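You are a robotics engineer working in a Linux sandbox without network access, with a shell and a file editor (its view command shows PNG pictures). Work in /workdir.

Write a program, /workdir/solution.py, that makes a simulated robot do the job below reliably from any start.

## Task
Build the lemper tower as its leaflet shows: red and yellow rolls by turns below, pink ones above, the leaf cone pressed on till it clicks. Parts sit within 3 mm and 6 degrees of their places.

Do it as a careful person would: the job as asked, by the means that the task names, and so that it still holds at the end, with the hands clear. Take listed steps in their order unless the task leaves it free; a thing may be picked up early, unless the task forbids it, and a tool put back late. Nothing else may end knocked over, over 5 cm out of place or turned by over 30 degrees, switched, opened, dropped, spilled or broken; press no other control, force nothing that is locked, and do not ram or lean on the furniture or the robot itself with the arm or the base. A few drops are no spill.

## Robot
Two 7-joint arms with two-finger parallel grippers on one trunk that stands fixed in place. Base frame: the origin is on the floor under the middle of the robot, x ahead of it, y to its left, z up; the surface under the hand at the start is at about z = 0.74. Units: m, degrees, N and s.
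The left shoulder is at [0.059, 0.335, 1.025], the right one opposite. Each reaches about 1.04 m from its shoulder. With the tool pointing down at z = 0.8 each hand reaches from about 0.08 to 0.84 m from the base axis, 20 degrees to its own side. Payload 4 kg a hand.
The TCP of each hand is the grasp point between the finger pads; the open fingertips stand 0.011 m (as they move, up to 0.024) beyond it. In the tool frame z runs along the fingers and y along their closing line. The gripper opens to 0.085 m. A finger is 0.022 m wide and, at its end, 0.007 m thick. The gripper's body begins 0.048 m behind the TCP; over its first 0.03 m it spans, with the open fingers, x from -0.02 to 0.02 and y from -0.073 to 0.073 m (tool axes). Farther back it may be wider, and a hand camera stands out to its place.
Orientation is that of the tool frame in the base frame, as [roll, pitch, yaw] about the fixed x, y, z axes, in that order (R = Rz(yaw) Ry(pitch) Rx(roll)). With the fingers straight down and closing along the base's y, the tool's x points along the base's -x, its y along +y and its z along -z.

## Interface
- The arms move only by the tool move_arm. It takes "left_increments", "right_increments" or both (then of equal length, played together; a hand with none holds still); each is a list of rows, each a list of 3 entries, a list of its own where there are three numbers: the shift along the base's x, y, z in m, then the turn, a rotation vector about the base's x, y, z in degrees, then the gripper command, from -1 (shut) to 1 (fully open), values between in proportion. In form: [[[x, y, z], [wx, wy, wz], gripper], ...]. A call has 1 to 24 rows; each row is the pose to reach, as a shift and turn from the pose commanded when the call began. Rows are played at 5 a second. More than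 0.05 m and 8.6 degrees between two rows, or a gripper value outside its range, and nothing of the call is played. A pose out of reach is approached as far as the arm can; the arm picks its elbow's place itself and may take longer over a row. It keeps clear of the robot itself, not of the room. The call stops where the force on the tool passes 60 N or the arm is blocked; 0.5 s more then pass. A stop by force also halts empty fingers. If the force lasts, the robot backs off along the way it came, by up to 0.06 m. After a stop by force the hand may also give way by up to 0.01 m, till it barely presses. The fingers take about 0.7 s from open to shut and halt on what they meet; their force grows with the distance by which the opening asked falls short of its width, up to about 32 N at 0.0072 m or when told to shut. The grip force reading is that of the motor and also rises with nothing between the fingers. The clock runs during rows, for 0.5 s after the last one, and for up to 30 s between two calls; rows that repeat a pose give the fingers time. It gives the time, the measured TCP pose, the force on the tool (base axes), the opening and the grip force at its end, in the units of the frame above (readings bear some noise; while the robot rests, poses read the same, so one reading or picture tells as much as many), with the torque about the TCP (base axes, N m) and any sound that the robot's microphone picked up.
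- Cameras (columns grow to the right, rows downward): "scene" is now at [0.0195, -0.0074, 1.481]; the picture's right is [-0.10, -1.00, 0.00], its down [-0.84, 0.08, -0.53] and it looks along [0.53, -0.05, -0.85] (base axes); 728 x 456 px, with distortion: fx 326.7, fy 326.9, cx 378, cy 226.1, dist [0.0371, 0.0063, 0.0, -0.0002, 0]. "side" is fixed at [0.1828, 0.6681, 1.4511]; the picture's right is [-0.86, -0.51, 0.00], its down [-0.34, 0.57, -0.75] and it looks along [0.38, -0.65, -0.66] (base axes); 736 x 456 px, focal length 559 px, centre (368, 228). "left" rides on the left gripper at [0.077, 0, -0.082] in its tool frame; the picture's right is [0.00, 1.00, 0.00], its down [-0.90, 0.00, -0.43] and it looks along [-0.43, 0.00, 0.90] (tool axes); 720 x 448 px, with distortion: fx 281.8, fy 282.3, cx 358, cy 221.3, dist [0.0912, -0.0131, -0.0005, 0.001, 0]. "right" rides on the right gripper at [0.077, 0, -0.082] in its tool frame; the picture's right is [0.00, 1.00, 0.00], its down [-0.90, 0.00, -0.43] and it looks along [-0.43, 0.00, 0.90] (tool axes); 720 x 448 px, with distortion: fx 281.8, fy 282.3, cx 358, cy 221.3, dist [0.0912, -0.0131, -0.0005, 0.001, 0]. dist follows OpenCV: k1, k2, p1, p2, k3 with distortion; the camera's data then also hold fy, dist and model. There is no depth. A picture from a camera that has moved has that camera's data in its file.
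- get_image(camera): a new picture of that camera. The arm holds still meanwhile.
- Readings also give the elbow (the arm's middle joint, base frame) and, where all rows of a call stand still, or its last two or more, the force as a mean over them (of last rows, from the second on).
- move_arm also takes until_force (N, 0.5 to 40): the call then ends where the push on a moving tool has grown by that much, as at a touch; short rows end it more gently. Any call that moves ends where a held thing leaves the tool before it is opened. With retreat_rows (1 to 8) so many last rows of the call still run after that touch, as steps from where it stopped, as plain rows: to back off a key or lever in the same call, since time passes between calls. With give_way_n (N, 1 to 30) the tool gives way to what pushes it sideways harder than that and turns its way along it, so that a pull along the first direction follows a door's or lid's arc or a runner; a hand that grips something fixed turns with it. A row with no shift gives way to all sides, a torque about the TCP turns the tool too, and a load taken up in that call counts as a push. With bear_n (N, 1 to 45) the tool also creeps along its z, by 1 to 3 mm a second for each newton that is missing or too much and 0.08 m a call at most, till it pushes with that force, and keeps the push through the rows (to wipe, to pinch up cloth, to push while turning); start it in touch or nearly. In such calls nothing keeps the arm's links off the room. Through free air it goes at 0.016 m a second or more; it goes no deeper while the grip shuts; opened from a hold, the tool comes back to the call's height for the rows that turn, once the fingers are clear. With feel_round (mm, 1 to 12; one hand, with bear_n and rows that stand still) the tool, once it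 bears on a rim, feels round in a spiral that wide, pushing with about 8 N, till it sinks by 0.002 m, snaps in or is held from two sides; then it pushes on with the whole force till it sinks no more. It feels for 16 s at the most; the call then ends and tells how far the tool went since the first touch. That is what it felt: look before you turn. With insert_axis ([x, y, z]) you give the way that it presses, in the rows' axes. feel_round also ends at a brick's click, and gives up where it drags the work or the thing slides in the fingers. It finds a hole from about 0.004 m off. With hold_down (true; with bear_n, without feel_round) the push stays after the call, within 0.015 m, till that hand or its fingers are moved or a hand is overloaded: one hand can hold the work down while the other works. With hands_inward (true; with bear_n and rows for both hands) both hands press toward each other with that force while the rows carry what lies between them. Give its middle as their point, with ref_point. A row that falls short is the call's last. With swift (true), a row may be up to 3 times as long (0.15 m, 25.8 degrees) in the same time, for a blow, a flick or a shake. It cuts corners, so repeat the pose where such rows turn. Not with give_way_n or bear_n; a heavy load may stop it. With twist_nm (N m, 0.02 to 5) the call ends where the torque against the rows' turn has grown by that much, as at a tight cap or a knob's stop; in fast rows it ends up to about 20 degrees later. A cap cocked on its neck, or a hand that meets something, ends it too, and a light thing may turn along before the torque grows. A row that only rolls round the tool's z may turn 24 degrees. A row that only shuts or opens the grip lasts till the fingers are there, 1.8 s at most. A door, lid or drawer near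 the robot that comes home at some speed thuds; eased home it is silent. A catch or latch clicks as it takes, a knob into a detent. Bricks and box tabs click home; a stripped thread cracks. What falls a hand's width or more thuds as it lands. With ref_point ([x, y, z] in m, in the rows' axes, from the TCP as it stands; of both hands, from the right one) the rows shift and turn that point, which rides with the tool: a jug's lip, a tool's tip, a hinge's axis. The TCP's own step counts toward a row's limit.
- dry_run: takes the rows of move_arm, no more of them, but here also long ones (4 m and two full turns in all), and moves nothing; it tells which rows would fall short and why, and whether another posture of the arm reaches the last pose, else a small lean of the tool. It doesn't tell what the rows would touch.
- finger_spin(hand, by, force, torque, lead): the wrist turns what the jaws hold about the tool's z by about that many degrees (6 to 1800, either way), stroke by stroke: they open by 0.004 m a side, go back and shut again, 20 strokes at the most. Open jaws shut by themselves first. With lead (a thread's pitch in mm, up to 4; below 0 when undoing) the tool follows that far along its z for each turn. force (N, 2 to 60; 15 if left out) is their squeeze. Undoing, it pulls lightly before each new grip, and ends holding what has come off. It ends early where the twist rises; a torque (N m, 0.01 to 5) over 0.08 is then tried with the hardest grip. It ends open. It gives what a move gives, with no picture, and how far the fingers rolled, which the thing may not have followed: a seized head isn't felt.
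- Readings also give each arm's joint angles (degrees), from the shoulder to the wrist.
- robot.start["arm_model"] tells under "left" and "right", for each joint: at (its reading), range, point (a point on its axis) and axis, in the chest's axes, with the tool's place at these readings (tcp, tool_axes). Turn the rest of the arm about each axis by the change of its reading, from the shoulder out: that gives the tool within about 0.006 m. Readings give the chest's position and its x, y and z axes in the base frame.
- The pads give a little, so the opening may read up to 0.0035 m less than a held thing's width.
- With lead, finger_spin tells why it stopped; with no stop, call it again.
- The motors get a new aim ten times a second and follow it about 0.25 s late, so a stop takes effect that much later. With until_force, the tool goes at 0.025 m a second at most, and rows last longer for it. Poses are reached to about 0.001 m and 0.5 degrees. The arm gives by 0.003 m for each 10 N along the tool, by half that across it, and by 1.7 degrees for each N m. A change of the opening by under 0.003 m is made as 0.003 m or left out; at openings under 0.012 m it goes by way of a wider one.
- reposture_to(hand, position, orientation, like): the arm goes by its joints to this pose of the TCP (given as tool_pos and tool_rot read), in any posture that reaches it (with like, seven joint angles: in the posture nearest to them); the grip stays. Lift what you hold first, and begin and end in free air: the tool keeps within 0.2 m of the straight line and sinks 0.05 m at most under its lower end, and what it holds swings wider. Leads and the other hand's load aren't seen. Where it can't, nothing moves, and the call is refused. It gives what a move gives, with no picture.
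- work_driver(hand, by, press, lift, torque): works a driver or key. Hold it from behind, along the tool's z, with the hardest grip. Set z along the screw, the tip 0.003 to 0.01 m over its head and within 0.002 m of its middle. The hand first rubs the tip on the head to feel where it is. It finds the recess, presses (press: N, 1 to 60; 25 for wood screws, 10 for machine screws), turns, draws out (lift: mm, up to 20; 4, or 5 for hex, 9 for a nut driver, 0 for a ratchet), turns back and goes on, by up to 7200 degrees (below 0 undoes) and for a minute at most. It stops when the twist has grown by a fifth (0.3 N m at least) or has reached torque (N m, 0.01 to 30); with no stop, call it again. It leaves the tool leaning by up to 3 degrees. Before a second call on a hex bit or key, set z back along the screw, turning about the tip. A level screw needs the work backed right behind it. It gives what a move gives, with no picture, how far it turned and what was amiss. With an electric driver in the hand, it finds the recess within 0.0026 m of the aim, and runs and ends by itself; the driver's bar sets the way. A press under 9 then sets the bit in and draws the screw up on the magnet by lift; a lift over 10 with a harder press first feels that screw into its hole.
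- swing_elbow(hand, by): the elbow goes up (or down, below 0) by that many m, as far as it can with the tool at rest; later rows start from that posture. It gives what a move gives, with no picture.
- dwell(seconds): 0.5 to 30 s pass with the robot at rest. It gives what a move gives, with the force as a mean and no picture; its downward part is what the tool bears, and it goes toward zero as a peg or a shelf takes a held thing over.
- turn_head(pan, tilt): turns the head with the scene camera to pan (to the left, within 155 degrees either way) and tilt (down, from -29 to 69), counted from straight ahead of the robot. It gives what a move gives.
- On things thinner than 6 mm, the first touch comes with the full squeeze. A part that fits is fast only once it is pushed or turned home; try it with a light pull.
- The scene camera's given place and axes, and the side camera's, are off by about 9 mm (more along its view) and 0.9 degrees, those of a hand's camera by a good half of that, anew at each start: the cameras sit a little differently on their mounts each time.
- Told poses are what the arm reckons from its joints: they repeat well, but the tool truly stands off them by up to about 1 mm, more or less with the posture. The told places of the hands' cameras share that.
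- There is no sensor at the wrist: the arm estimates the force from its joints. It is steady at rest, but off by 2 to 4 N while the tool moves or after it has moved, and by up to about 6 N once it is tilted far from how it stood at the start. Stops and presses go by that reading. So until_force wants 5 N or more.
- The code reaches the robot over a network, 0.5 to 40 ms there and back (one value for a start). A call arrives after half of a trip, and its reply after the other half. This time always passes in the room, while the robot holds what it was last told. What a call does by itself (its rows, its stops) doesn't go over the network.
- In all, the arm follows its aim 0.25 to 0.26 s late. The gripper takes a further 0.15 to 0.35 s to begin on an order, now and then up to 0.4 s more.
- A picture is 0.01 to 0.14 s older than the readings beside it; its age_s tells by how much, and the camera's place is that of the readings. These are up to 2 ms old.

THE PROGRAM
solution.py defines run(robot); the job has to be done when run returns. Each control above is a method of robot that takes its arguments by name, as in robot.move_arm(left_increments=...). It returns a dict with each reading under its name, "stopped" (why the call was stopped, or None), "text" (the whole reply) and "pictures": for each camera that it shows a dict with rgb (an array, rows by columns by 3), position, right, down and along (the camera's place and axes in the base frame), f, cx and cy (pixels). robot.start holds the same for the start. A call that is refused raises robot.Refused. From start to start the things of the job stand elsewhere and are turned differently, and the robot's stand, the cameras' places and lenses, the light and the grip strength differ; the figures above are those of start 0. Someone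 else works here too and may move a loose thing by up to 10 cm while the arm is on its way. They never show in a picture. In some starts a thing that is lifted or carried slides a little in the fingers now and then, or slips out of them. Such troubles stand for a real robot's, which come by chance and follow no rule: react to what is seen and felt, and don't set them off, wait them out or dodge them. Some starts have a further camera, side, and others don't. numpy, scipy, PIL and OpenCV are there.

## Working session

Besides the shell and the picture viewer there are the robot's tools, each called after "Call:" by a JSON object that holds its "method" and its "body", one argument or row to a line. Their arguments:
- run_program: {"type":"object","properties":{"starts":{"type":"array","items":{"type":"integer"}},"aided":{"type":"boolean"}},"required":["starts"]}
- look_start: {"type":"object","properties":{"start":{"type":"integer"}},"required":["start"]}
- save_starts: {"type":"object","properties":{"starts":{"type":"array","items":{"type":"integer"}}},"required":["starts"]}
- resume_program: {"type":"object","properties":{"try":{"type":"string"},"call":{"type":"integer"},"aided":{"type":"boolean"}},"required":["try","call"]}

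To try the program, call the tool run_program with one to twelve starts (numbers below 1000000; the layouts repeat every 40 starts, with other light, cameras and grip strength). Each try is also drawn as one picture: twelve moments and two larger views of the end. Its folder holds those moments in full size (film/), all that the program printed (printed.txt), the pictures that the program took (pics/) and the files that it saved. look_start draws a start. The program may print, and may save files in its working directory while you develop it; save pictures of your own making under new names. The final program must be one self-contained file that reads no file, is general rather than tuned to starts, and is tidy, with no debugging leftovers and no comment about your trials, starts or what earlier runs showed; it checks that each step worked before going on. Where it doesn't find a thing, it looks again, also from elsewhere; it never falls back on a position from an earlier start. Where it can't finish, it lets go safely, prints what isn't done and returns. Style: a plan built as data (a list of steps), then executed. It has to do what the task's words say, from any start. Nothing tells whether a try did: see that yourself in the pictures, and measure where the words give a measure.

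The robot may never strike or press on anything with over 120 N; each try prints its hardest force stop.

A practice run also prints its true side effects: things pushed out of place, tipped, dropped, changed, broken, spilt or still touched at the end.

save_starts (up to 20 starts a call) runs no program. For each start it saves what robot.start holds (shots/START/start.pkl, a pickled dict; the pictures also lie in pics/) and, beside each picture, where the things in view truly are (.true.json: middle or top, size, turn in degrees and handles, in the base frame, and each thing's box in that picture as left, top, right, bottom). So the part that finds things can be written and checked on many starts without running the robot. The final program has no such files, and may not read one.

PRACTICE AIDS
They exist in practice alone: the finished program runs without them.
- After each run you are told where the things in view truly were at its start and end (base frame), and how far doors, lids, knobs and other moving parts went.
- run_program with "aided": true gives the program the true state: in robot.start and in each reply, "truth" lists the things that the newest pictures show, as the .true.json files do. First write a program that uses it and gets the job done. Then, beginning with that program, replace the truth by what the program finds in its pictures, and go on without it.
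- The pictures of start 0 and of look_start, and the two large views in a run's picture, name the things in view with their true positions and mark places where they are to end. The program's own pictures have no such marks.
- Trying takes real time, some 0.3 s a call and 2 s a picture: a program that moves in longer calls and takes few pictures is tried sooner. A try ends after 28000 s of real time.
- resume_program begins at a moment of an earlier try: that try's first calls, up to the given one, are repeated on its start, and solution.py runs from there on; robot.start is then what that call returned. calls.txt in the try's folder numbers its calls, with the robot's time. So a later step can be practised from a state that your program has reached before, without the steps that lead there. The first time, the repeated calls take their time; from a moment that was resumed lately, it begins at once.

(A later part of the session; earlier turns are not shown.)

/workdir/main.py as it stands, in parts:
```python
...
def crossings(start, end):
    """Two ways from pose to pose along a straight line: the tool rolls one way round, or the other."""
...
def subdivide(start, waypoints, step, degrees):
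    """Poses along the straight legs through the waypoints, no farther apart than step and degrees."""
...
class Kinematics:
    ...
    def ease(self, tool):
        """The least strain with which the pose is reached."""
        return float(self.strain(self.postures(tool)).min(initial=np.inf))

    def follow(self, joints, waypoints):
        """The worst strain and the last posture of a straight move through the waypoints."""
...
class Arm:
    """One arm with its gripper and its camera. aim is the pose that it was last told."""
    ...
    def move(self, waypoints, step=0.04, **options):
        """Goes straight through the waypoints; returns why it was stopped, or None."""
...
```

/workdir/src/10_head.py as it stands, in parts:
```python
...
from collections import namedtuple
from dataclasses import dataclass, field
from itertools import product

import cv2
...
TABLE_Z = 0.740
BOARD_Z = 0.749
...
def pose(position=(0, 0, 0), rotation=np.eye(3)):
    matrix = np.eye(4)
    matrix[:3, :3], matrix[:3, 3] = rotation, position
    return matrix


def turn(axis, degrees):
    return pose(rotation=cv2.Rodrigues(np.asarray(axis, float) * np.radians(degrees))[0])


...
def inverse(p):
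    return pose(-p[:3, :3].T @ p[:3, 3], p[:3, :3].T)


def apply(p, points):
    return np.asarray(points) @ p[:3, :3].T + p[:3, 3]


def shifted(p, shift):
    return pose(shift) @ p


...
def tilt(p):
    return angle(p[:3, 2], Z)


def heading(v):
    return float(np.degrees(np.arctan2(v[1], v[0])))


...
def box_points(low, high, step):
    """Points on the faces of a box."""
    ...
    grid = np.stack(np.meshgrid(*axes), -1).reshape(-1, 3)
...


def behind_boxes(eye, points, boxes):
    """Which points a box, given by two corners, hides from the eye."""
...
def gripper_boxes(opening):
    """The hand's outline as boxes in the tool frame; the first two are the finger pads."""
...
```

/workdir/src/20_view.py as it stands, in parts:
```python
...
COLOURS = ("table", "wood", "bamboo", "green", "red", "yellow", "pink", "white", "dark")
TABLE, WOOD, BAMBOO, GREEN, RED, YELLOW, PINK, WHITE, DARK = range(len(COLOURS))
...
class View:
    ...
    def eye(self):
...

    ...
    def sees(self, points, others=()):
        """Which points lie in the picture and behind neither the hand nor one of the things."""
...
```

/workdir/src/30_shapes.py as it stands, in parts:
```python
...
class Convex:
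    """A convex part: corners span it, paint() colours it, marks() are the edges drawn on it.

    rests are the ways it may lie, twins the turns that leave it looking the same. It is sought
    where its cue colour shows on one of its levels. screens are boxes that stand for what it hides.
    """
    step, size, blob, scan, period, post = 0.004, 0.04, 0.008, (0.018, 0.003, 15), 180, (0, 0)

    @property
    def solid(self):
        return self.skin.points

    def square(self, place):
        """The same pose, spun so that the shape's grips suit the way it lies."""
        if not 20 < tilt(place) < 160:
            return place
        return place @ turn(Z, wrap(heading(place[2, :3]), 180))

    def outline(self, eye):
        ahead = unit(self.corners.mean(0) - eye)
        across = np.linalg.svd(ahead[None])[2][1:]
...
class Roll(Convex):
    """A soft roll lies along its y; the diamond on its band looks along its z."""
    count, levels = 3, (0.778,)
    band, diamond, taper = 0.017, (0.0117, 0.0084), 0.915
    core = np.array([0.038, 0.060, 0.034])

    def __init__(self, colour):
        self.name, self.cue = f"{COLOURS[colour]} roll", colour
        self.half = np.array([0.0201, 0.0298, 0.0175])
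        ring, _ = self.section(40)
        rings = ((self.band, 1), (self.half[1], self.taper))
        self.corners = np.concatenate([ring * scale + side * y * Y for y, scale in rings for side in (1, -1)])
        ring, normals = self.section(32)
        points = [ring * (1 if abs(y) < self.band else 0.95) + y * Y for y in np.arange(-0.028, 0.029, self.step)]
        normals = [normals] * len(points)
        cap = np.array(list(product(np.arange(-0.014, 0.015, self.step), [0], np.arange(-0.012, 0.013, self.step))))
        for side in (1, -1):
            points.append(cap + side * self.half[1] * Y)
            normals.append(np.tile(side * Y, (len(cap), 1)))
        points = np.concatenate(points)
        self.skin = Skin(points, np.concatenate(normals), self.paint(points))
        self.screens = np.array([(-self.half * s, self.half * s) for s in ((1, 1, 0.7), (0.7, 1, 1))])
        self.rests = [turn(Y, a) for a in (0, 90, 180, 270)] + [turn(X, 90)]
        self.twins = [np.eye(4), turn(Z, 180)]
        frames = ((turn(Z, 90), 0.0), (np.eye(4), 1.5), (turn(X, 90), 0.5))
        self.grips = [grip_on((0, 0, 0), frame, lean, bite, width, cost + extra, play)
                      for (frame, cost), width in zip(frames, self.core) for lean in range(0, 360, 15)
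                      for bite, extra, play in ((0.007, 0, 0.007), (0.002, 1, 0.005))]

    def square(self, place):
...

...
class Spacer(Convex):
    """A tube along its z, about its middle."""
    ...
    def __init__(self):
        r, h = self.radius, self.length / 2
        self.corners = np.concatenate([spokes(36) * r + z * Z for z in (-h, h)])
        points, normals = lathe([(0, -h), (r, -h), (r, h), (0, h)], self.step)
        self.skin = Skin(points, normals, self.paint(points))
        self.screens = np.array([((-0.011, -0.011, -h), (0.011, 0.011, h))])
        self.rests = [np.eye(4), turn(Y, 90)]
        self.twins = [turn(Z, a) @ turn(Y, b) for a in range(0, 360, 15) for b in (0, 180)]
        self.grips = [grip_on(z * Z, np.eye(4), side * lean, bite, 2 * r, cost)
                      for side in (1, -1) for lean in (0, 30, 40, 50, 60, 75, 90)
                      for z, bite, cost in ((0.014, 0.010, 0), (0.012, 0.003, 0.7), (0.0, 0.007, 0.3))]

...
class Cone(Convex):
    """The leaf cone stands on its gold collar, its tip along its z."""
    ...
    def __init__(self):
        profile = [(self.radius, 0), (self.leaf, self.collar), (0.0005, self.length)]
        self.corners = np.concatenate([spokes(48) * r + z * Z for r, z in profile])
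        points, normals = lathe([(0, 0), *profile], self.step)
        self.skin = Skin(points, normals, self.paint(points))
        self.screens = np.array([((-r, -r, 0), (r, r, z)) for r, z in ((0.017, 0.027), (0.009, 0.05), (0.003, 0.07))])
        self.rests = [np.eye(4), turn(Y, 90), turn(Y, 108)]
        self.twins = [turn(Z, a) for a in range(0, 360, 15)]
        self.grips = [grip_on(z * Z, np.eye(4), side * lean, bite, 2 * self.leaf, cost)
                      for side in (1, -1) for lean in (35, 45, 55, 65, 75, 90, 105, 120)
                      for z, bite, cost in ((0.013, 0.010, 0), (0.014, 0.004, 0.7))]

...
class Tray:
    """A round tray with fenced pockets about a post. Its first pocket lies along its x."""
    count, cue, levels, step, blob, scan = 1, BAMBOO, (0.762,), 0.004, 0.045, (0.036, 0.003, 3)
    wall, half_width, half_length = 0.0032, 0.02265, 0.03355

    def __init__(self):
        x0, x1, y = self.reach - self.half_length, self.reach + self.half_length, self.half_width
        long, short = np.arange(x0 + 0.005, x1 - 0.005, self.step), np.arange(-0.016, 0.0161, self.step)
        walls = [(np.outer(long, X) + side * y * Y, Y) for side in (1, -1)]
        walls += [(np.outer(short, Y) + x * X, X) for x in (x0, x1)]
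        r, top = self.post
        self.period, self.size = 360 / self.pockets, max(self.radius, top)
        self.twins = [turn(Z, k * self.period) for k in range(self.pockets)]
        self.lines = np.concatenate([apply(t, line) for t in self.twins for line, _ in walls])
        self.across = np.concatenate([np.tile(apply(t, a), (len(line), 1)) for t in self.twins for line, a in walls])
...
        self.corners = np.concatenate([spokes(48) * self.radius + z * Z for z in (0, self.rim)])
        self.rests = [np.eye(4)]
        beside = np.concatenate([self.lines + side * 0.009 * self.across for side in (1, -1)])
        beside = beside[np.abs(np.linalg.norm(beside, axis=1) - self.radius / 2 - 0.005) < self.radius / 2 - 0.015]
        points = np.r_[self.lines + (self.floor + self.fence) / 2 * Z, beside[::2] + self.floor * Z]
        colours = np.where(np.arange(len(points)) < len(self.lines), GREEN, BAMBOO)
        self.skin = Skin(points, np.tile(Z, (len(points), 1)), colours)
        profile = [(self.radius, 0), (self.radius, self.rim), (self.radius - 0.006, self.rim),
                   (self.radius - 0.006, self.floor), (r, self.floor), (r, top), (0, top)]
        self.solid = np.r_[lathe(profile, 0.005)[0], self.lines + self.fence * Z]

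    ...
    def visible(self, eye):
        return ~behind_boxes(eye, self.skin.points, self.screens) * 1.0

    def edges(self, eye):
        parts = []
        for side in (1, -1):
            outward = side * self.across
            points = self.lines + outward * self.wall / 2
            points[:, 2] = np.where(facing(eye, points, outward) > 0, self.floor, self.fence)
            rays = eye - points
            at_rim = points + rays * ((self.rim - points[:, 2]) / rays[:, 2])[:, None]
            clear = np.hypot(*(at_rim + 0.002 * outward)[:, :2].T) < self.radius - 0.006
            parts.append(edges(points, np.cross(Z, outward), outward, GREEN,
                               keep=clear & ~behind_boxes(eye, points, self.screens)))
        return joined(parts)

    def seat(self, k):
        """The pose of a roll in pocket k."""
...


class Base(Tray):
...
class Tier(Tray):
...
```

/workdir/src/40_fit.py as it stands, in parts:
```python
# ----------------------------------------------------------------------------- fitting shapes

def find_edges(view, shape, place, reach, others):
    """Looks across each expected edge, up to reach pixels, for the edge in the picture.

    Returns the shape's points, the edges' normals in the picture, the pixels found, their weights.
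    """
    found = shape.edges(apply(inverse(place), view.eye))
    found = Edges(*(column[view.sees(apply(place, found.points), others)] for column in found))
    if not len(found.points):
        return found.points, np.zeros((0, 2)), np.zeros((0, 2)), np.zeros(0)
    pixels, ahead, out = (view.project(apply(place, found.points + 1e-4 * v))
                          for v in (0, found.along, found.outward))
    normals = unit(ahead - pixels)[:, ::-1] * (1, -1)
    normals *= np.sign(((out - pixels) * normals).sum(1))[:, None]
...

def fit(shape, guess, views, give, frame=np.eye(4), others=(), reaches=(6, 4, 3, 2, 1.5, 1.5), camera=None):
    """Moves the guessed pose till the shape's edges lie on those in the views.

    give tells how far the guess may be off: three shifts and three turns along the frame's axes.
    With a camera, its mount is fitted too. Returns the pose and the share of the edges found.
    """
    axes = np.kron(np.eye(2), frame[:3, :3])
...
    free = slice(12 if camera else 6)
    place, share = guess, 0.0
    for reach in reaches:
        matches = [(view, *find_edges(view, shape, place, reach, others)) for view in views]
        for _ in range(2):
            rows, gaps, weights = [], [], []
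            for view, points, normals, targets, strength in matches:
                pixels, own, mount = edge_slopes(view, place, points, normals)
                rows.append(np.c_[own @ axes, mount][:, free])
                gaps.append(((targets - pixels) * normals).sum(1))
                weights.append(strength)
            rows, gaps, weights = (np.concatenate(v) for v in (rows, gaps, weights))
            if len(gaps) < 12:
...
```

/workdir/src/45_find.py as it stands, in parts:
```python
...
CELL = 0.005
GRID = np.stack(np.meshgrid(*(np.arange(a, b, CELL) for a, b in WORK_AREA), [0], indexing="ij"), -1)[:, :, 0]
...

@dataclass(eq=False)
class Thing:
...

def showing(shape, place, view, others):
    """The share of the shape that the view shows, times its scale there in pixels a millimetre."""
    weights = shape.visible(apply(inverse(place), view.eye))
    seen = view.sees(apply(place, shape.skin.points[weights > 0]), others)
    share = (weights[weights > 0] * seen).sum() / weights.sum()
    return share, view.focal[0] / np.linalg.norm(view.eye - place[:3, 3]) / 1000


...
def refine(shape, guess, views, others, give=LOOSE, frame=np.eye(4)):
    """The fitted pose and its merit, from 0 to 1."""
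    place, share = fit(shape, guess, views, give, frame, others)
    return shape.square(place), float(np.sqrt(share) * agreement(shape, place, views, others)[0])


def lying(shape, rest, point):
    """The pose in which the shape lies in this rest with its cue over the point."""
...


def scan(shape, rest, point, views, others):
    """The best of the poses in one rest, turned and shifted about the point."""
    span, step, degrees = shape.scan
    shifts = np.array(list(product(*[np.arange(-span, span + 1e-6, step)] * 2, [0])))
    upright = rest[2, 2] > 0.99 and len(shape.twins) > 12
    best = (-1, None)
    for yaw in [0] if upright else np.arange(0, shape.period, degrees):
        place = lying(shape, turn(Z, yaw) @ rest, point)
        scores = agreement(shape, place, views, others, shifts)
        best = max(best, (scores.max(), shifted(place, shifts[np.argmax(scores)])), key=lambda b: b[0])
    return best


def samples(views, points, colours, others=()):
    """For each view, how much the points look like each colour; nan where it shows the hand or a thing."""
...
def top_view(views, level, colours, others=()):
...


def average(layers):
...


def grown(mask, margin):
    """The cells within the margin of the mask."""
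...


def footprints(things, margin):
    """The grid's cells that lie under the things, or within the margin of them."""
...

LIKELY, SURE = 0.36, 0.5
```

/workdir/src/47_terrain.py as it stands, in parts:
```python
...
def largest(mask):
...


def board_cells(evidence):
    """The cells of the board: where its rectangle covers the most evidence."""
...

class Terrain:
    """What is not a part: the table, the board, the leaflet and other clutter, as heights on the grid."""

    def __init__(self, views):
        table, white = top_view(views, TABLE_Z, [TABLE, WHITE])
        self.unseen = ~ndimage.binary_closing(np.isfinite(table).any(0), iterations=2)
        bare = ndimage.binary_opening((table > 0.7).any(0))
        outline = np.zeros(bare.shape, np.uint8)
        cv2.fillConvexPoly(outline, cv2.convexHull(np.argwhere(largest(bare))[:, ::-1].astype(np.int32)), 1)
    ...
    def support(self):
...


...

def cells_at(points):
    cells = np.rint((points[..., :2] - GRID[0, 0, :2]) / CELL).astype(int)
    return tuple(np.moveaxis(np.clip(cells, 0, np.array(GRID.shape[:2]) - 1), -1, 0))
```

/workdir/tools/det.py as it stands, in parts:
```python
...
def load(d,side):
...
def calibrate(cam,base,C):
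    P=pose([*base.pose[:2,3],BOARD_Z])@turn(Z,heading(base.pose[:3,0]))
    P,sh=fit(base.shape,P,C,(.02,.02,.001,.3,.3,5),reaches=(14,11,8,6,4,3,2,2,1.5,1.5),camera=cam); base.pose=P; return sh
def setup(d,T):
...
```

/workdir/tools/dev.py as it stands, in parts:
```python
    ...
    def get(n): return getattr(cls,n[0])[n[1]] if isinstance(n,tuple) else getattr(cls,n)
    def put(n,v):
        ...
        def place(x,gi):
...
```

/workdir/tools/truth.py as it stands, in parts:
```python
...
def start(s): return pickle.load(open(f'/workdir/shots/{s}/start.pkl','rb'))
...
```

View /workdir/view/a.png

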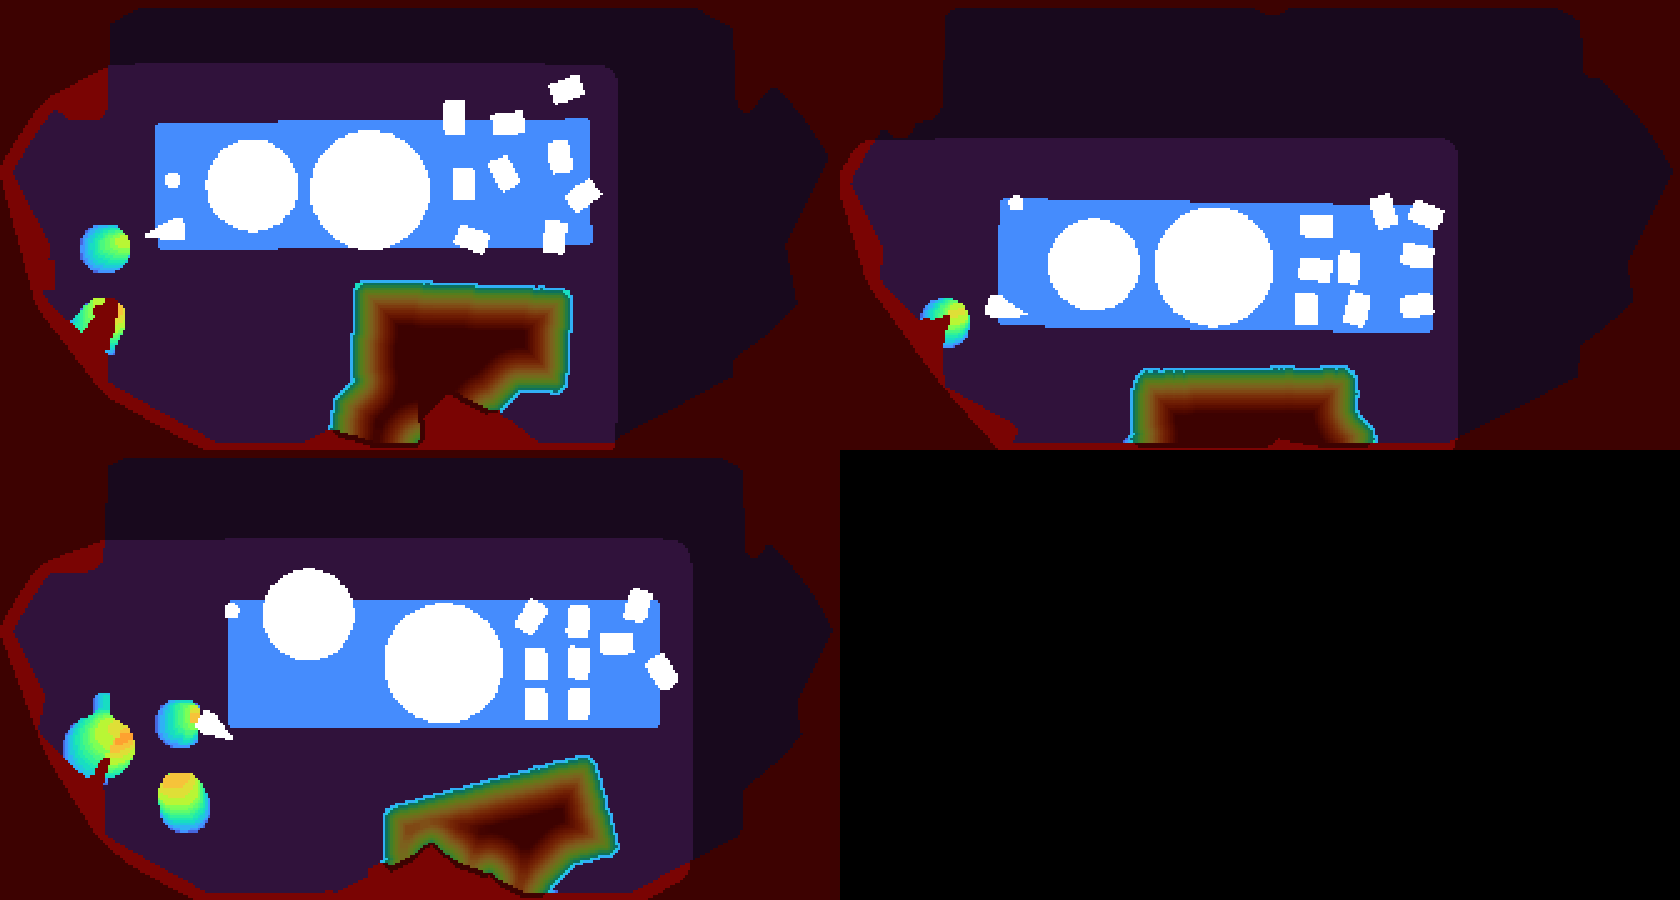

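```bash
cd /workdir
python3 - <<'EOF'
s=open('src/47_terrain.py').read()
a=s.index('class Terrain')
s=s[:a]+'''def cells_at(points):
    cells = np.rint((points[..., :2] - GRID[0, 0, :2]) / CELL).astype(int)
    return tuple(np.moveaxis(np.clip(cells, 0, np.array(GRID.shape[:2]) - 1), -1, 0))


class Terrain:
    """What is not a part: the table, the board, the leaflet and other clutter, as heights on the grid."""
    tall, leaflet_slope = 0.28, 3.0

    def __init__(self, views):
        table, white = top_view(views, TABLE_Z, [TABLE, WHITE])
        self.unseen = ~ndimage.binary_closing(np.isfinite(table).any(0), iterations=2)
        bare = ndimage.binary_opening((table > 0.7).any(0))
        outline = np.zeros(bare.shape, np.uint8)
        cv2.fillConvexPoly(outline, cv2.convexHull(np.argwhere(largest(bare))[:, ::-1].astype(np.int32)), 1)
        self.table = outline > 0
        wood, table = top_view(views, BOARD_Z, [WOOD, TABLE])
        self.board = board_cells(((average(wood) - average(table)) * self.table).astype(np.float32))
        self.support = np.where(self.board, BOARD_Z, TABLE_Z)
        foreign = ndimage.binary_opening(self.table & ~bare & ~self.board & ~self.unseen, iterations=2)
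        front = largest(foreign & (average(white) > 0.3))
        self.leaflet = np.maximum.accumulate(ndimage.binary_closing(front, iterations=4))
        self.area = grown(self.table, 0.02) & ~self.leaflet
        self.lay_out(np.zeros(bare.shape))

    def lay_out(self, clutter):
        """Sets the heights. The leaflet leans back from its foot."""
        leaflet = np.minimum(np.cumsum(self.leaflet, 0) * CELL * self.leaflet_slope, self.tall)
        self.taken = self.leaflet | (clutter > 0)
        self.heights = ndimage.maximum_filter(
            np.maximum(self.support, TABLE_Z + np.where(self.leaflet, leaflet, clutter)), 3)

    def ground(self, views, points, things):
        """Through which points some view sees the table or the board, and which points any view sees."""
        table, wood = samples(views, points, [TABLE, WOOD], things)
        board = grown(self.board, CELL)
        for layer, view in zip(wood, views):
            rays = points - view.eye
            layer *= board[cells_at(view.eye + rays * ((BOARD_Z - view.eye[2]) / np.minimum(rays[:, 2:], -1e-3)))]
        return (table + wood > 0.7).any(0), np.isfinite(table).any(0)

    def measure(self, views, things):
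        """Gives the clutter, which is all that the things do not account for, the heights it may have."""
        inner = ~grown(~self.table, 0.01) & ~footprints(things, 0.003) & ~self.leaflet
        free, seen = self.ground(views, GRID[inner] + self.support[inner][:, None] * Z, things)
        clutter = np.zeros_like(inner)
        clutter[inner] = seen & ~free
        clutter = ndimage.binary_opening(clutter, np.ones((3, 3)))
        levels = np.r_[0.004:0.06:0.006, 0.06:self.tall:0.02]
        points = (GRID[clutter][:, None] + (TABLE_Z + levels)[:, None] * Z).reshape(-1, 3)
        free = self.ground(views, points, things)[0].reshape(-1, len(levels))
        heights = np.zeros(inner.shape)
        heights[clutter] = np.where(free.any(1), levels[free.argmax(1)], self.tall)
        self.flatten_sieve(heights, average(top_view(views, TABLE_Z, [WOOD, YELLOW], things).sum(0)))
        self.lay_out(np.where(self.unseen, self.tall, heights))

    @staticmethod
    def flatten_sieve(heights, golden):
        """A small round golden patch is the sieve disc, which is flat but for its knob."""
        labels, count = ndimage.label(heights > 0)
        for patch in (labels == k + 1 for k in range(count)):
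            middle, radius = cv2.minEnclosingCircle(GRID[patch][:, :2].astype(np.float32) * 1000)
            if 30 < radius < 55 and golden[patch].mean() > 0.3:
                knob = np.linalg.norm(GRID[patch][:, :2] * 1000 - middle, axis=1) < 10
                heights[patch] = np.where(knob, 0.021, 0.004)


'''
open('src/47_terrain.py','w').write(s)

s=open('src/40_fit.py').read()
a=s.index('def fit(')
s=s[:a]+'''def fit(things, views, give, frame=np.eye(4), others=(), reaches=(6, 4, 3, 2, 1.5, 1.5), camera=None):
    """Moves the things, as one body, till their edges lie on those in the views.

    give tells how far the first thing's pose may be off: three shifts and three turns along the
    frame's axes. With a camera, its mount is fitted too. Returns the first thing's new pose and
    the share of the edges that were found.
    """
    axes = np.kron(np.eye(2), frame[:3, :3])
    give = np.r_[give[:3], np.radians(give[3:]), 0.006, 0.006, 0.015, [0.012] * 3]
    free = slice(12 if camera else 6)
    guess = place = things[0].pose
    share = 0.0
    for reach in reaches:
        matches = []
        for view, thing in product(views, things):
            offset = inverse(guess) @ thing.pose
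            points, *rest = find_edges(view, thing.shape, place @ offset, reach, [o for o in others if o is not thing])
            matches.append((view, apply(offset, points), *rest))
'''+s[s.index('        for _ in range(2):'):]
s=s.replace('''# ----------------------------------------------------------------------------- fitting shapes
''','''# ----------------------------------------------------------------------------- fitting shapes

@dataclass(eq=False)
class Thing:
    """A part that has been found, and the tray that it sits on."""
    shape: object
    pose: np.ndarray
    on: object = None

    @property
    def middle(self):
        return apply(self.pose, self.shape.corners.mean(0))

''')
open('src/40_fit.py','w').write(s)

s=open('src/45_find.py').read()
a=s.index('@dataclass'); b=s.index('def showing')
s=s[:a].rstrip()+'\nLIKELY, SURE = 0.36, 0.5\n\n\n'+s[b:].replace('LIKELY, SURE = 0.36, 0.5\n','')
s=s.replace("fit(shape, guess, views, give, frame, others)","fit([Thing(shape, guess)], views, give, frame, others)")
open('src/45_find.py','w').write(s.rstrip()+'\n\n')
s=open('tools/det.py').read()
s=s.replace("fit(base.shape,P,C,","fit([Thing(base.shape,P)],C,")
open('tools/det.py','w').write(s)

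s=open('src/30_shapes.py').read()
s=s.replace('''    def __init__(self, colour):
        self.name, self.cue = f"{COLOURS[colour]} roll", colour
        self.half = np.array([0.0201, 0.0298, 0.0175])
''','''    def __init__(self, colour, squash=np.ones(3)):
        self.name, self.cue = f"{COLOURS[colour]} roll", colour
        self.half = np.array([0.0201, 0.0298, 0.0175]) * squash
        self.band, self.diamond = 0.017 * squash[1], np.array([0.0117, 0.0084]) * squash[:2]
''').replace('''    count, levels = 3, (0.778,)
    band, diamond, taper = 0.017, (0.0117, 0.0084), 0.915
''','''    count, levels, soft, steady, taper = 3, (0.778,), True, 4, 0.915
''').replace('''    def square(self, place):
        return place

    def section''','''    def square(self, place):
        return place

    def pressed(self, axis, opening):
        closing = np.abs(axis) > 0.8
        return Roll(self.cue, np.where(closing, np.minimum(opening / self.core, 1), 1))

    def section''')
s=s.replace('''    @property
    def solid(self):''','''    soft, steady = False, 2

    @property
    def solid(self):''').replace('''(0.018, 0.003, 15), 180, (0, 0)

    soft''','''(0.018, 0.003, 15), 180, (0, 0)
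    soft''')
s=s.replace("self.rests = [np.eye(4), turn(Y, 90), turn(Y, 108)]","self.rests = [np.eye(4), turn(Y, 108), turn(Y, 90)]")
s=s.replace("for a in range(0, 360, 15) for b in (0, 180)]","for a in range(0, 360, 30) for b in (0, 180)]").replace("self.twins = [turn(Z, a) for a in range(0, 360, 15)]","self.twins = [turn(Z, a) for a in range(0, 360, 30)]")
s=s.replace("        self.screens = np.array([((-r, -r, 0), (r, r, top))])\n","""        disc = [np.array([a, b, 0]) * self.radius for a, b in ((0.92, 0.38), (0.7, 0.7), (0.38, 0.92))]
        self.screens = np.array([((-r, -r, 0), (r, r, top))] + [(-c, c + (self.floor - 0.002) * Z) for c in disc])
""").replace("behind_boxes(eye, self.skin.points, self.screens)","behind_boxes(eye, self.skin.points, self.screens[:1])").replace("behind_boxes(eye, points, self.screens)","behind_boxes(eye, points, self.screens[:1])")
s=s.replace("    wall, half_width, half_length = 0.0032","    soft, steady = False, 1\n    wall, half_width, half_length = 0.0032")
open('src/30_shapes.py','w').write(s)
s=open('src/45_find.py').read()
s=s.replace("upright = rest[2, 2] > 0.99 and len(shape.twins) > 12","upright = rest[2, 2] > 0.99 and len(shape.twins) >= 12")
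open('src/45_find.py','w').write(s)
s=open('src/10_head.py').read()
s=s.replace("from dataclasses import dataclass, field\n","from dataclasses import dataclass\nfrom functools import lru_cache\n")
open('src/10_head.py','w').write(s)
EOF
cat > src/60_plan.py <<'EOF'
# ---------------------------------------------------------------------------- planning moves

Body = namedtuple("Body", "boxes points")
Hold = namedtuple("Hold", "cost place tool")
Move = namedtuple("Move", "cost arm grip pick put final")
Route = namedtuple("Route", "strain joints waypoints")
LEAST_GAP, TRAVEL_GAP, STANDOFF, ROBOT_FRONT = 0.002, 0.016, 0.06, 0.17
MOST_STRAIN, STAGING_COST = 11, 7


@lru_cache(None)
def hand_body(closed, opened):
    """The room that the hand takes while it goes from one opening to the other."""
    a, b = gripper_boxes(closed), gripper_boxes(opened)
    boxes = np.stack([np.minimum(a[:, 0], b[:, 0]), np.maximum(a[:, 1], b[:, 1])], 1)
    return Body(boxes, np.concatenate([box_points(*box, 0.008 if k < 4 else 0.02) for k, box in enumerate(boxes)]))


@lru_cache(None)
def load_body(shape):
    return Body(np.array([(shape.corners.min(0), shape.corners.max(0))]), shape.corners[::2])


def backed(tool, by):
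    return tool @ pose(-by * Z)


def raised(place, z):
    return shifted(place, max(0, z - place[2, 3]) * Z)


class Obstacles:
    """The terrain and the things that a hand and its load have to keep clear of."""

    def __init__(self, terrain, things):
        self.terrain = terrain
        self.points = np.concatenate([np.zeros((0, 3))] + [apply(t.pose, t.shape.solid) for t in things])

    def gap(self, place, body):
        """The body's distance from the nearest obstacle, up to 0.03."""
        points = apply(place, body.points)
        ground = self.terrain.heights[cells_at(points)] if self.terrain else BOARD_Z
        gap = min(0.03, (points[:, 2] - ground).min(), points[:, 0].min() - ROBOT_FRONT)
        if gap > 0:
            near = self.points[self.points[:, 2] > points[:, 2].min() - gap]
            near = apply(inverse(place), near)
            near = near[((near > body.boxes[:, 0].min(0) - gap) & (near < body.boxes[:, 1].max(0) + gap)).all(1)]
            outside = np.maximum(np.maximum(body.boxes[:, :1] - near, near - body.boxes[:, 1:]), 0)
            gap = np.sqrt((outside ** 2).sum(-1).min(initial=gap ** 2))
        return gap

    def clear(self, start, waypoints, bodies, margin):
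        """Whether the way keeps the margin for each body; they are given with their poses in the tool frame."""
        return all(self.gap(tool @ offset, body) >= margin
                   for tool in subdivide(start, waypoints, 0.02, 10) for offset, body in bodies)

    def route(self, arm, joints, start, end, hand, load=()):
        """The lowest way up, across and down that is clear and suits the arm, or None."""
        bodies, routes = [(np.eye(4), hand)], []
        for way in range(2):
            for z in max(start[2, 3], end[2, 3]) + np.r_[0:0.33:0.015]:
                first = raised(start, z)
                across = list(crossings(first, raised(end, z)))[way]
                if self.clear(first, [first, *across], [*bodies, *load], TRAVEL_GAP):
                    waypoints = [first, *across, end]
                    strain, last = arm.kinematics.follow(joints, waypoints)
                    if strain < max(MOST_STRAIN, arm.kinematics.strain(joints) + 1) and all(
                            self.clear(a, [b], bodies, LEAST_GAP / 2) for a, b in ((start, first), (across[-1], end))):
                        routes.append(Route(strain, last, waypoints))
                    break
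            if routes:
                return routes[0]
        return None


class Planner:
    """Finds how to bring one thing to a goal: in one move, or by way of free spots on the table."""

    def __init__(self, arms, terrain, thing, others):
        self.arms, self.terrain, self.thing, self.others = arms, terrain, thing, others
        self.shape, self.obstacles = thing.shape, Obstacles(terrain, others)

    def holds(self, place):
        """For each arm and grip, the best way to hold the thing as it lies at this place."""
        best = {}
        for twin, (k, grip) in product(self.shape.twins, enumerate(self.shape.grips)):
            tool = place @ twin @ grip.tool
            if tool[2, 2] > -0.4 or abs(tool[2, 1]) > 0.45:
                continue
            gap = self.obstacles.gap(tool, hand_body(grip.width, grip.opening))
            if gap < LEAST_GAP:
                continue
            cost = grip.cost + (0.005 / gap) ** 2 + 6 * (1 + tool[2, 2]) + 8 * tool[2, 1] ** 2
            for rank, arm in enumerate(self.arms):
                strain = arm.kinematics.ease(tool)
                if strain < MOST_STRAIN - 3 and cost + strain + rank < best.get((arm, k), (np.inf,))[0]:
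                    best[arm, k] = Hold(cost + strain + rank, place @ twin, tool)
        return best

    def spots(self, near):
        """A few free, level spots, well away from the table's edge."""
        terrain = self.terrain
        room = ndimage.distance_transform_edt(~(terrain.taken | footprints(self.others, 0))) * CELL
        level = ~grown(terrain.board, 0.04) | ~grown(~terrain.board, 0.04)
        usable = level & (room > self.shape.size + 0.01) & ~grown(~terrain.table, 0.048)
        worth = np.minimum(room, 0.10) - 0.12 * np.linalg.norm(GRID[..., :2] - near[:2], axis=-1)
        worth -= 0.3 * np.maximum(0, np.abs(GRID[..., 0] - 0.45) - 0.1)
        for _ in range(4):
            if usable.any():
                cell = np.unravel_index(np.argmax(np.where(usable, worth, -np.inf)), worth.shape)
                usable &= np.linalg.norm(GRID - GRID[cell], axis=-1) > 0.13
                yield GRID[cell] + terrain.support[cell] * Z

    def stages(self, near):
        """The poses in which the thing may be put down for a while."""
        for spot, rest in product(self.spots(near), self.shape.rests[:self.shape.steady]):
            upright = rest[2, 2] > 0.99 and len(self.shape.twins) >= 12
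            for yaw in [0] if upright else np.arange(0, self.shape.period, 30):
                yield lying(self.shape, turn(Z, yaw) @ rest, spot)

    def moves(self, goal):
        """The first moves of the ways to the goal, or to any free spot, the best ones first."""
        here, there = self.holds(self.thing.pose), {} if goal is None else self.holds(goal)
        direct = [Move(here[key].cost + there[key].cost, key[0], self.shape.grips[key[1]], here[key], there[key], True)
                  for key in here if key in there]
        yield from sorted((move for move in direct if move.cost < 14), key=lambda move: move.cost)
        if not here or not (there or goal is None):
            return
        near = self.thing.middle if goal is None else (self.thing.middle + goal[:3, 3]) / 2
        stages = [self.holds(place) for place in self.stages(near)]
        to_go, values = {key: hold.cost for key, hold in there.items()}, np.zeros(len(stages))
        for _ in range(3 if there else 0):
            values = [STAGING_COST + min((hold.cost + to_go.get(key, np.inf) for key, hold in stage.items()),
                                         default=np.inf) for stage in stages]
            for stage, value in zip(stages, values):
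                for key, hold in stage.items():
                    to_go[key] = min(to_go.get(key, np.inf), hold.cost + value)
        staged = [Move(here[key].cost + hold.cost + value, key[0], self.shape.grips[key[1]], here[key], hold, False)
                  for stage, value in zip(stages, values) if value < np.inf
                  for key, hold in stage.items() if key in here]
        yield from sorted(staged + [move for move in direct if move.cost >= 14], key=lambda move: move.cost)[:40]

    def carry(self, arm, joints, start, end, grip, inside, rise):
        """The way for the held thing from one tool pose to rise above another, or None."""
        hand = hand_body(grip.width, grip.width)
        entry = shifted(end, rise * Z)
        route = self.obstacles.route(arm, joints, start, entry, hand, [(inside, load_body(self.shape))])
        if route and self.obstacles.clear(entry, [end], [(np.eye(4), hand)], LEAST_GAP / 2):
            if arm.kinematics.follow(route.joints, [end, backed(end, STANDOFF)])[0] < MOST_STRAIN:
                return route
        return None

    def works(self, move, rise):
        """Whether the hand gets in, across and out again."""
        kinematics, hand = move.arm.kinematics, [(np.eye(4), hand_body(move.grip.opening, move.grip.opening))]
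        postures = kinematics.postures(move.pick.tool)
        joints = postures[np.argmin(kinematics.strain(postures))]
        return (kinematics.ease(backed(move.pick.tool, STANDOFF)) < MOST_STRAIN - 3
                and all(self.obstacles.clear(hold.tool, [backed(hold.tool, STANDOFF)], hand, LEAST_GAP)
                        for hold in (move.pick, move.put))
                and self.carry(move.arm, joints, move.pick.tool, move.put.tool, move.grip,
                               inverse(move.grip.tool), rise) is not None)


EOF
./build.sh
cat > tools/simplan.py <<'EOF'
# offline: plan the whole job on true layouts with a synthetic terrain
from det import *
from types import SimpleNamespace as NS
SH={s.name:s for s in [Base(),Tier(),Roll(RED),Roll(YELLOW),Roll(PINK),Cone(),Spacer()]}
def world(d):
    things,ter=pickle.load(open(d+'/found.pkl','rb'))
    return [Thing(SH[t.shape.name],t.pose) for t in things],ter
def desc(m): 
    f=lambda t:'(%.2f %.2f lean %.0f cam %.0f)'%(*t[:2,3],180-tilt(t),heading(t[:3,0]))
    return '%s %.1f w%.0f %s->%s %s'%(m.arm.side[0],m.cost,m.grip.width*1000,f(m.pick.tool),f(m.put.tool),'' if m.final else 'STAGE tilt %.0f'%tilt(m.put.place))
if __name__=='__main__':
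  for d in sys.argv[1:]:
    s=int(d.split('start')[1]); things,ter=world(d); rob=NS(start=start(s)); arms=[Arm(rob,'left'),Arm(rob,'right')]
    base,tier=things[:2]; B=base.pose; top=B[2,3]+.134
    Tp=B@pose((0,0,.0128+.058))
    steps=[('red roll',B@base.shape.seat(k)) for k in (1,3,5)]+[('yellow roll',B@base.shape.seat(k)) for k in (0,2,4)]+[('spacer',B@pose((0,0,.0128+.029))),('upper tier',Tp)]+[('pink roll',Tp@tier.shape.seat(k)) for k in range(3)]+[('cone',Tp@pose((0,0,.048)))]
    done=[]; print('==',s)
    for name,goal in steps:
        for att in range(4):
            t0=time.time(); best=None
            for th in [t for t in things if t.shape.name==name and t not in done]:
                pl=Planner(arms,ter,th,[t for t in things if t is not th]); n=0
                rise=0.03 if 'roll' in name else top+.012-apply(goal,th.shape.corners)[:,2].min()
                for m in pl.moves(goal):
                    n+=1
                    if pl.works(m,rise if m.final else .03):
                        if best is None or m.cost<best[1].cost: best=(th,m,n)
                        break
                if best and best[1].final: break
            if not best: print('  ',name,'NO PLAN'); break
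            th,m,n=best; print('  ',name,desc(m),'n%d %.1fs'%(n,time.time()-t0)); th.pose=m.put.place; arms.sort(key=lambda a:a is not m.arm)
            if m.final: done.append(th); break
EOF
cd tools; python3 det.py ../runs/006_start{3,22,25} | grep measure; python3 simplan.py ../runs/006_start{3,22,25}
```

```text
 measure 0.8s
 measure 0.6s
 measure 0.8s
== 3
   red roll l 1.3 w38 (0.57 0.27 lean 1 cam -6)->(0.47 -0.03 lean 0 cam 94)  n1 0.1s
   red roll l 1.4 w38 (0.41 0.28 lean 1 cam 11)->(0.42 -0.14 lean 0 cam -146)  n1 0.2s
   red roll l 2.7 w38 (0.33 0.07 lean 12 cam 2)->(0.54 -0.14 lean 0 cam -26)  n1 0.2s
   yellow roll l 1.3 w38 (0.49 0.32 lean 0 cam -54)->(0.54 -0.06 lean 0 cam 34)  n1 0.2s
   yellow roll l 1.5 w38 (0.46 0.09 lean 2 cam 2)->(0.41 -0.07 lean 0 cam 154)  n1 0.2s
   yellow roll l 2.4 w38 (0.34 0.17 lean 0 cam -83)->(0.48 -0.18 lean 0 cam -86)  n1 0.2s
   spacer r 4.6 w25 (0.46 -0.50 lean 30 cam 90)->(0.47 -0.10 lean 30 cam -56)  n3 0.9s
   upper tier r 1.1 w25 (0.47 -0.34 lean 1 cam 0)->(0.48 -0.10 lean 0 cam 34)  n1 0.1s
   pink roll r 1.9 w38 (0.58 0.10 lean 2 cam 69)->(0.52 -0.08 lean 0 cam 34)  n1 4.7s
   pink roll r 1.7 w38 (0.44 0.17 lean 1 cam 29)->(0.43 -0.08 lean 0 cam 154)  n1 4.5s
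   pink roll l 33.6 w60 (0.28 0.29 lean 46 cam -161)->(0.52 0.25 lean 45 cam 90) STAGE tilt 90 n1 4.8s
   pink roll l 16.7 w60 (0.52 0.24 lean 45 cam -90)->(0.39 0.19 lean 45 cam -120) STAGE tilt 0 n1 4.4s
   pink roll l 1.6 w38 (0.39 0.18 lean 0 cam -30)->(0.48 -0.15 lean 0 cam -86)  n1 0.2s
   cone r 15.8 w40 (0.56 -0.49 lean 2 cam 101)->(0.54 -0.33 lean 3 cam -30) STAGE tilt 108 n1 1.3s
   cone l 9.1 w40 (0.53 -0.33 lean 43 cam 150)->(0.48 -0.09 lean 65 cam -116)  n8 0.4s
== 22
   red roll l 1.5 w38 (0.61 0.31 lean 0 cam 81)->(0.67 -0.03 lean 0 cam 59)  n1 0.2s
   red roll l 1.6 w38 (0.72 0.19 lean 1 cam -14)->(0.56 -0.09 lean 0 cam 179)  n1 0.2s
   red roll r 3.7 w38 (0.55 0.11 lean 1 cam -93)->(0.67 -0.16 lean 0 cam -61)  n1 0.2s
   yellow roll l 14.0 w60 (0.70 0.31 lean 30 cam 11)->(0.70 -0.09 lean 30 cam -91)  n1 0.2s
   yellow roll l 1.7 w38 (0.52 0.24 lean 2 cam 17)->(0.59 -0.03 lean 0 cam 119)  n1 0.2s
   yellow roll r 5.3 w38 (0.64 0.10 lean 15 cam 84)->(0.59 -0.16 lean 15 cam 59)  n3 0.4s
   spacer r 2.6 w25 (0.51 -0.49 lean 30 cam 30)->(0.62 -0.10 lean 30 cam 179)  n1 0.9s
   upper tier r 1.1 w25 (0.63 -0.33 lean 2 cam 59)->(0.63 -0.10 lean 0 cam 179)  n1 0.1s
   pink roll l 5.1 w38 (0.53 0.33 lean 14 cam -113)->(0.67 -0.10 lean 15 cam -1)  n2 0.2s
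   pink roll l 2.0 w38 (0.63 0.18 lean 3 cam -4)->(0.61 -0.05 lean 0 cam -61)  n1 0.2s
   pink roll r 7.7 w38 (0.71 0.09 lean 29 cam 2)->(0.60 -0.15 lean 30 cam 59)  n7 0.5s
   cone r 7.7 w40 (0.71 -0.52 lean 41 cam -105)->(0.61 -0.09 lean 65 cam 179)  n1 0.3s
== 25
   red roll l 1.5 w38 (0.61 0.31 lean 1 cam -4)->(0.56 0.11 lean 0 cam 60)  n1 0.1s
   red roll l 1.6 w38 (0.43 0.22 lean 3 cam -31)->(0.45 0.04 lean 0 cam -180)  n1 0.2s
   red roll l 1.5 w38 (0.48 0.39 lean 1 cam -87)->(0.56 -0.02 lean 0 cam -60)  n1 0.2s
   yellow roll l 3.8 w38 (0.54 0.49 lean 21 cam 30)->(0.60 0.04 lean 0 cam 0)  n1 0.2s
   yellow roll l 1.9 w38 (0.44 0.31 lean 1 cam -5)->(0.49 0.11 lean 0 cam 120)  n1 0.2s
   yellow roll l 1.7 w38 (0.52 0.23 lean 3 cam 2)->(0.49 -0.02 lean 0 cam -120)  n1 0.2s
   spacer l 2.6 w25 (0.42 -0.37 lean 30 cam -88)->(0.52 0.05 lean 30 cam -90)  n1 1.0s
   upper tier l 1.1 w25 (0.43 -0.23 lean 0 cam -94)->(0.52 0.04 lean 0 cam -180)  n1 0.2s
   pink roll l 1.8 w38 (0.41 0.43 lean 1 cam -18)->(0.57 0.04 lean 0 cam 0)  n1 0.2s
   pink roll l 1.9 w38 (0.61 0.23 lean 1 cam 2)->(0.50 0.09 lean 0 cam -60)  n1 0.2s
   pink roll l 1.8 w38 (0.52 0.31 lean 0 cam -4)->(0.50 0.00 lean 0 cam -120)  n1 0.2s
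   cone r 16.7 w40 (0.64 -0.43 lean 0 cam -123)->(0.57 -0.20 lean 3 cam -30) STAGE tilt 108 n5 1.5s
   cone r 6.2 w40 (0.56 -0.19 lean 43 cam 150)->(0.53 0.04 lean 65 cam 120)  n1 0.2s
```

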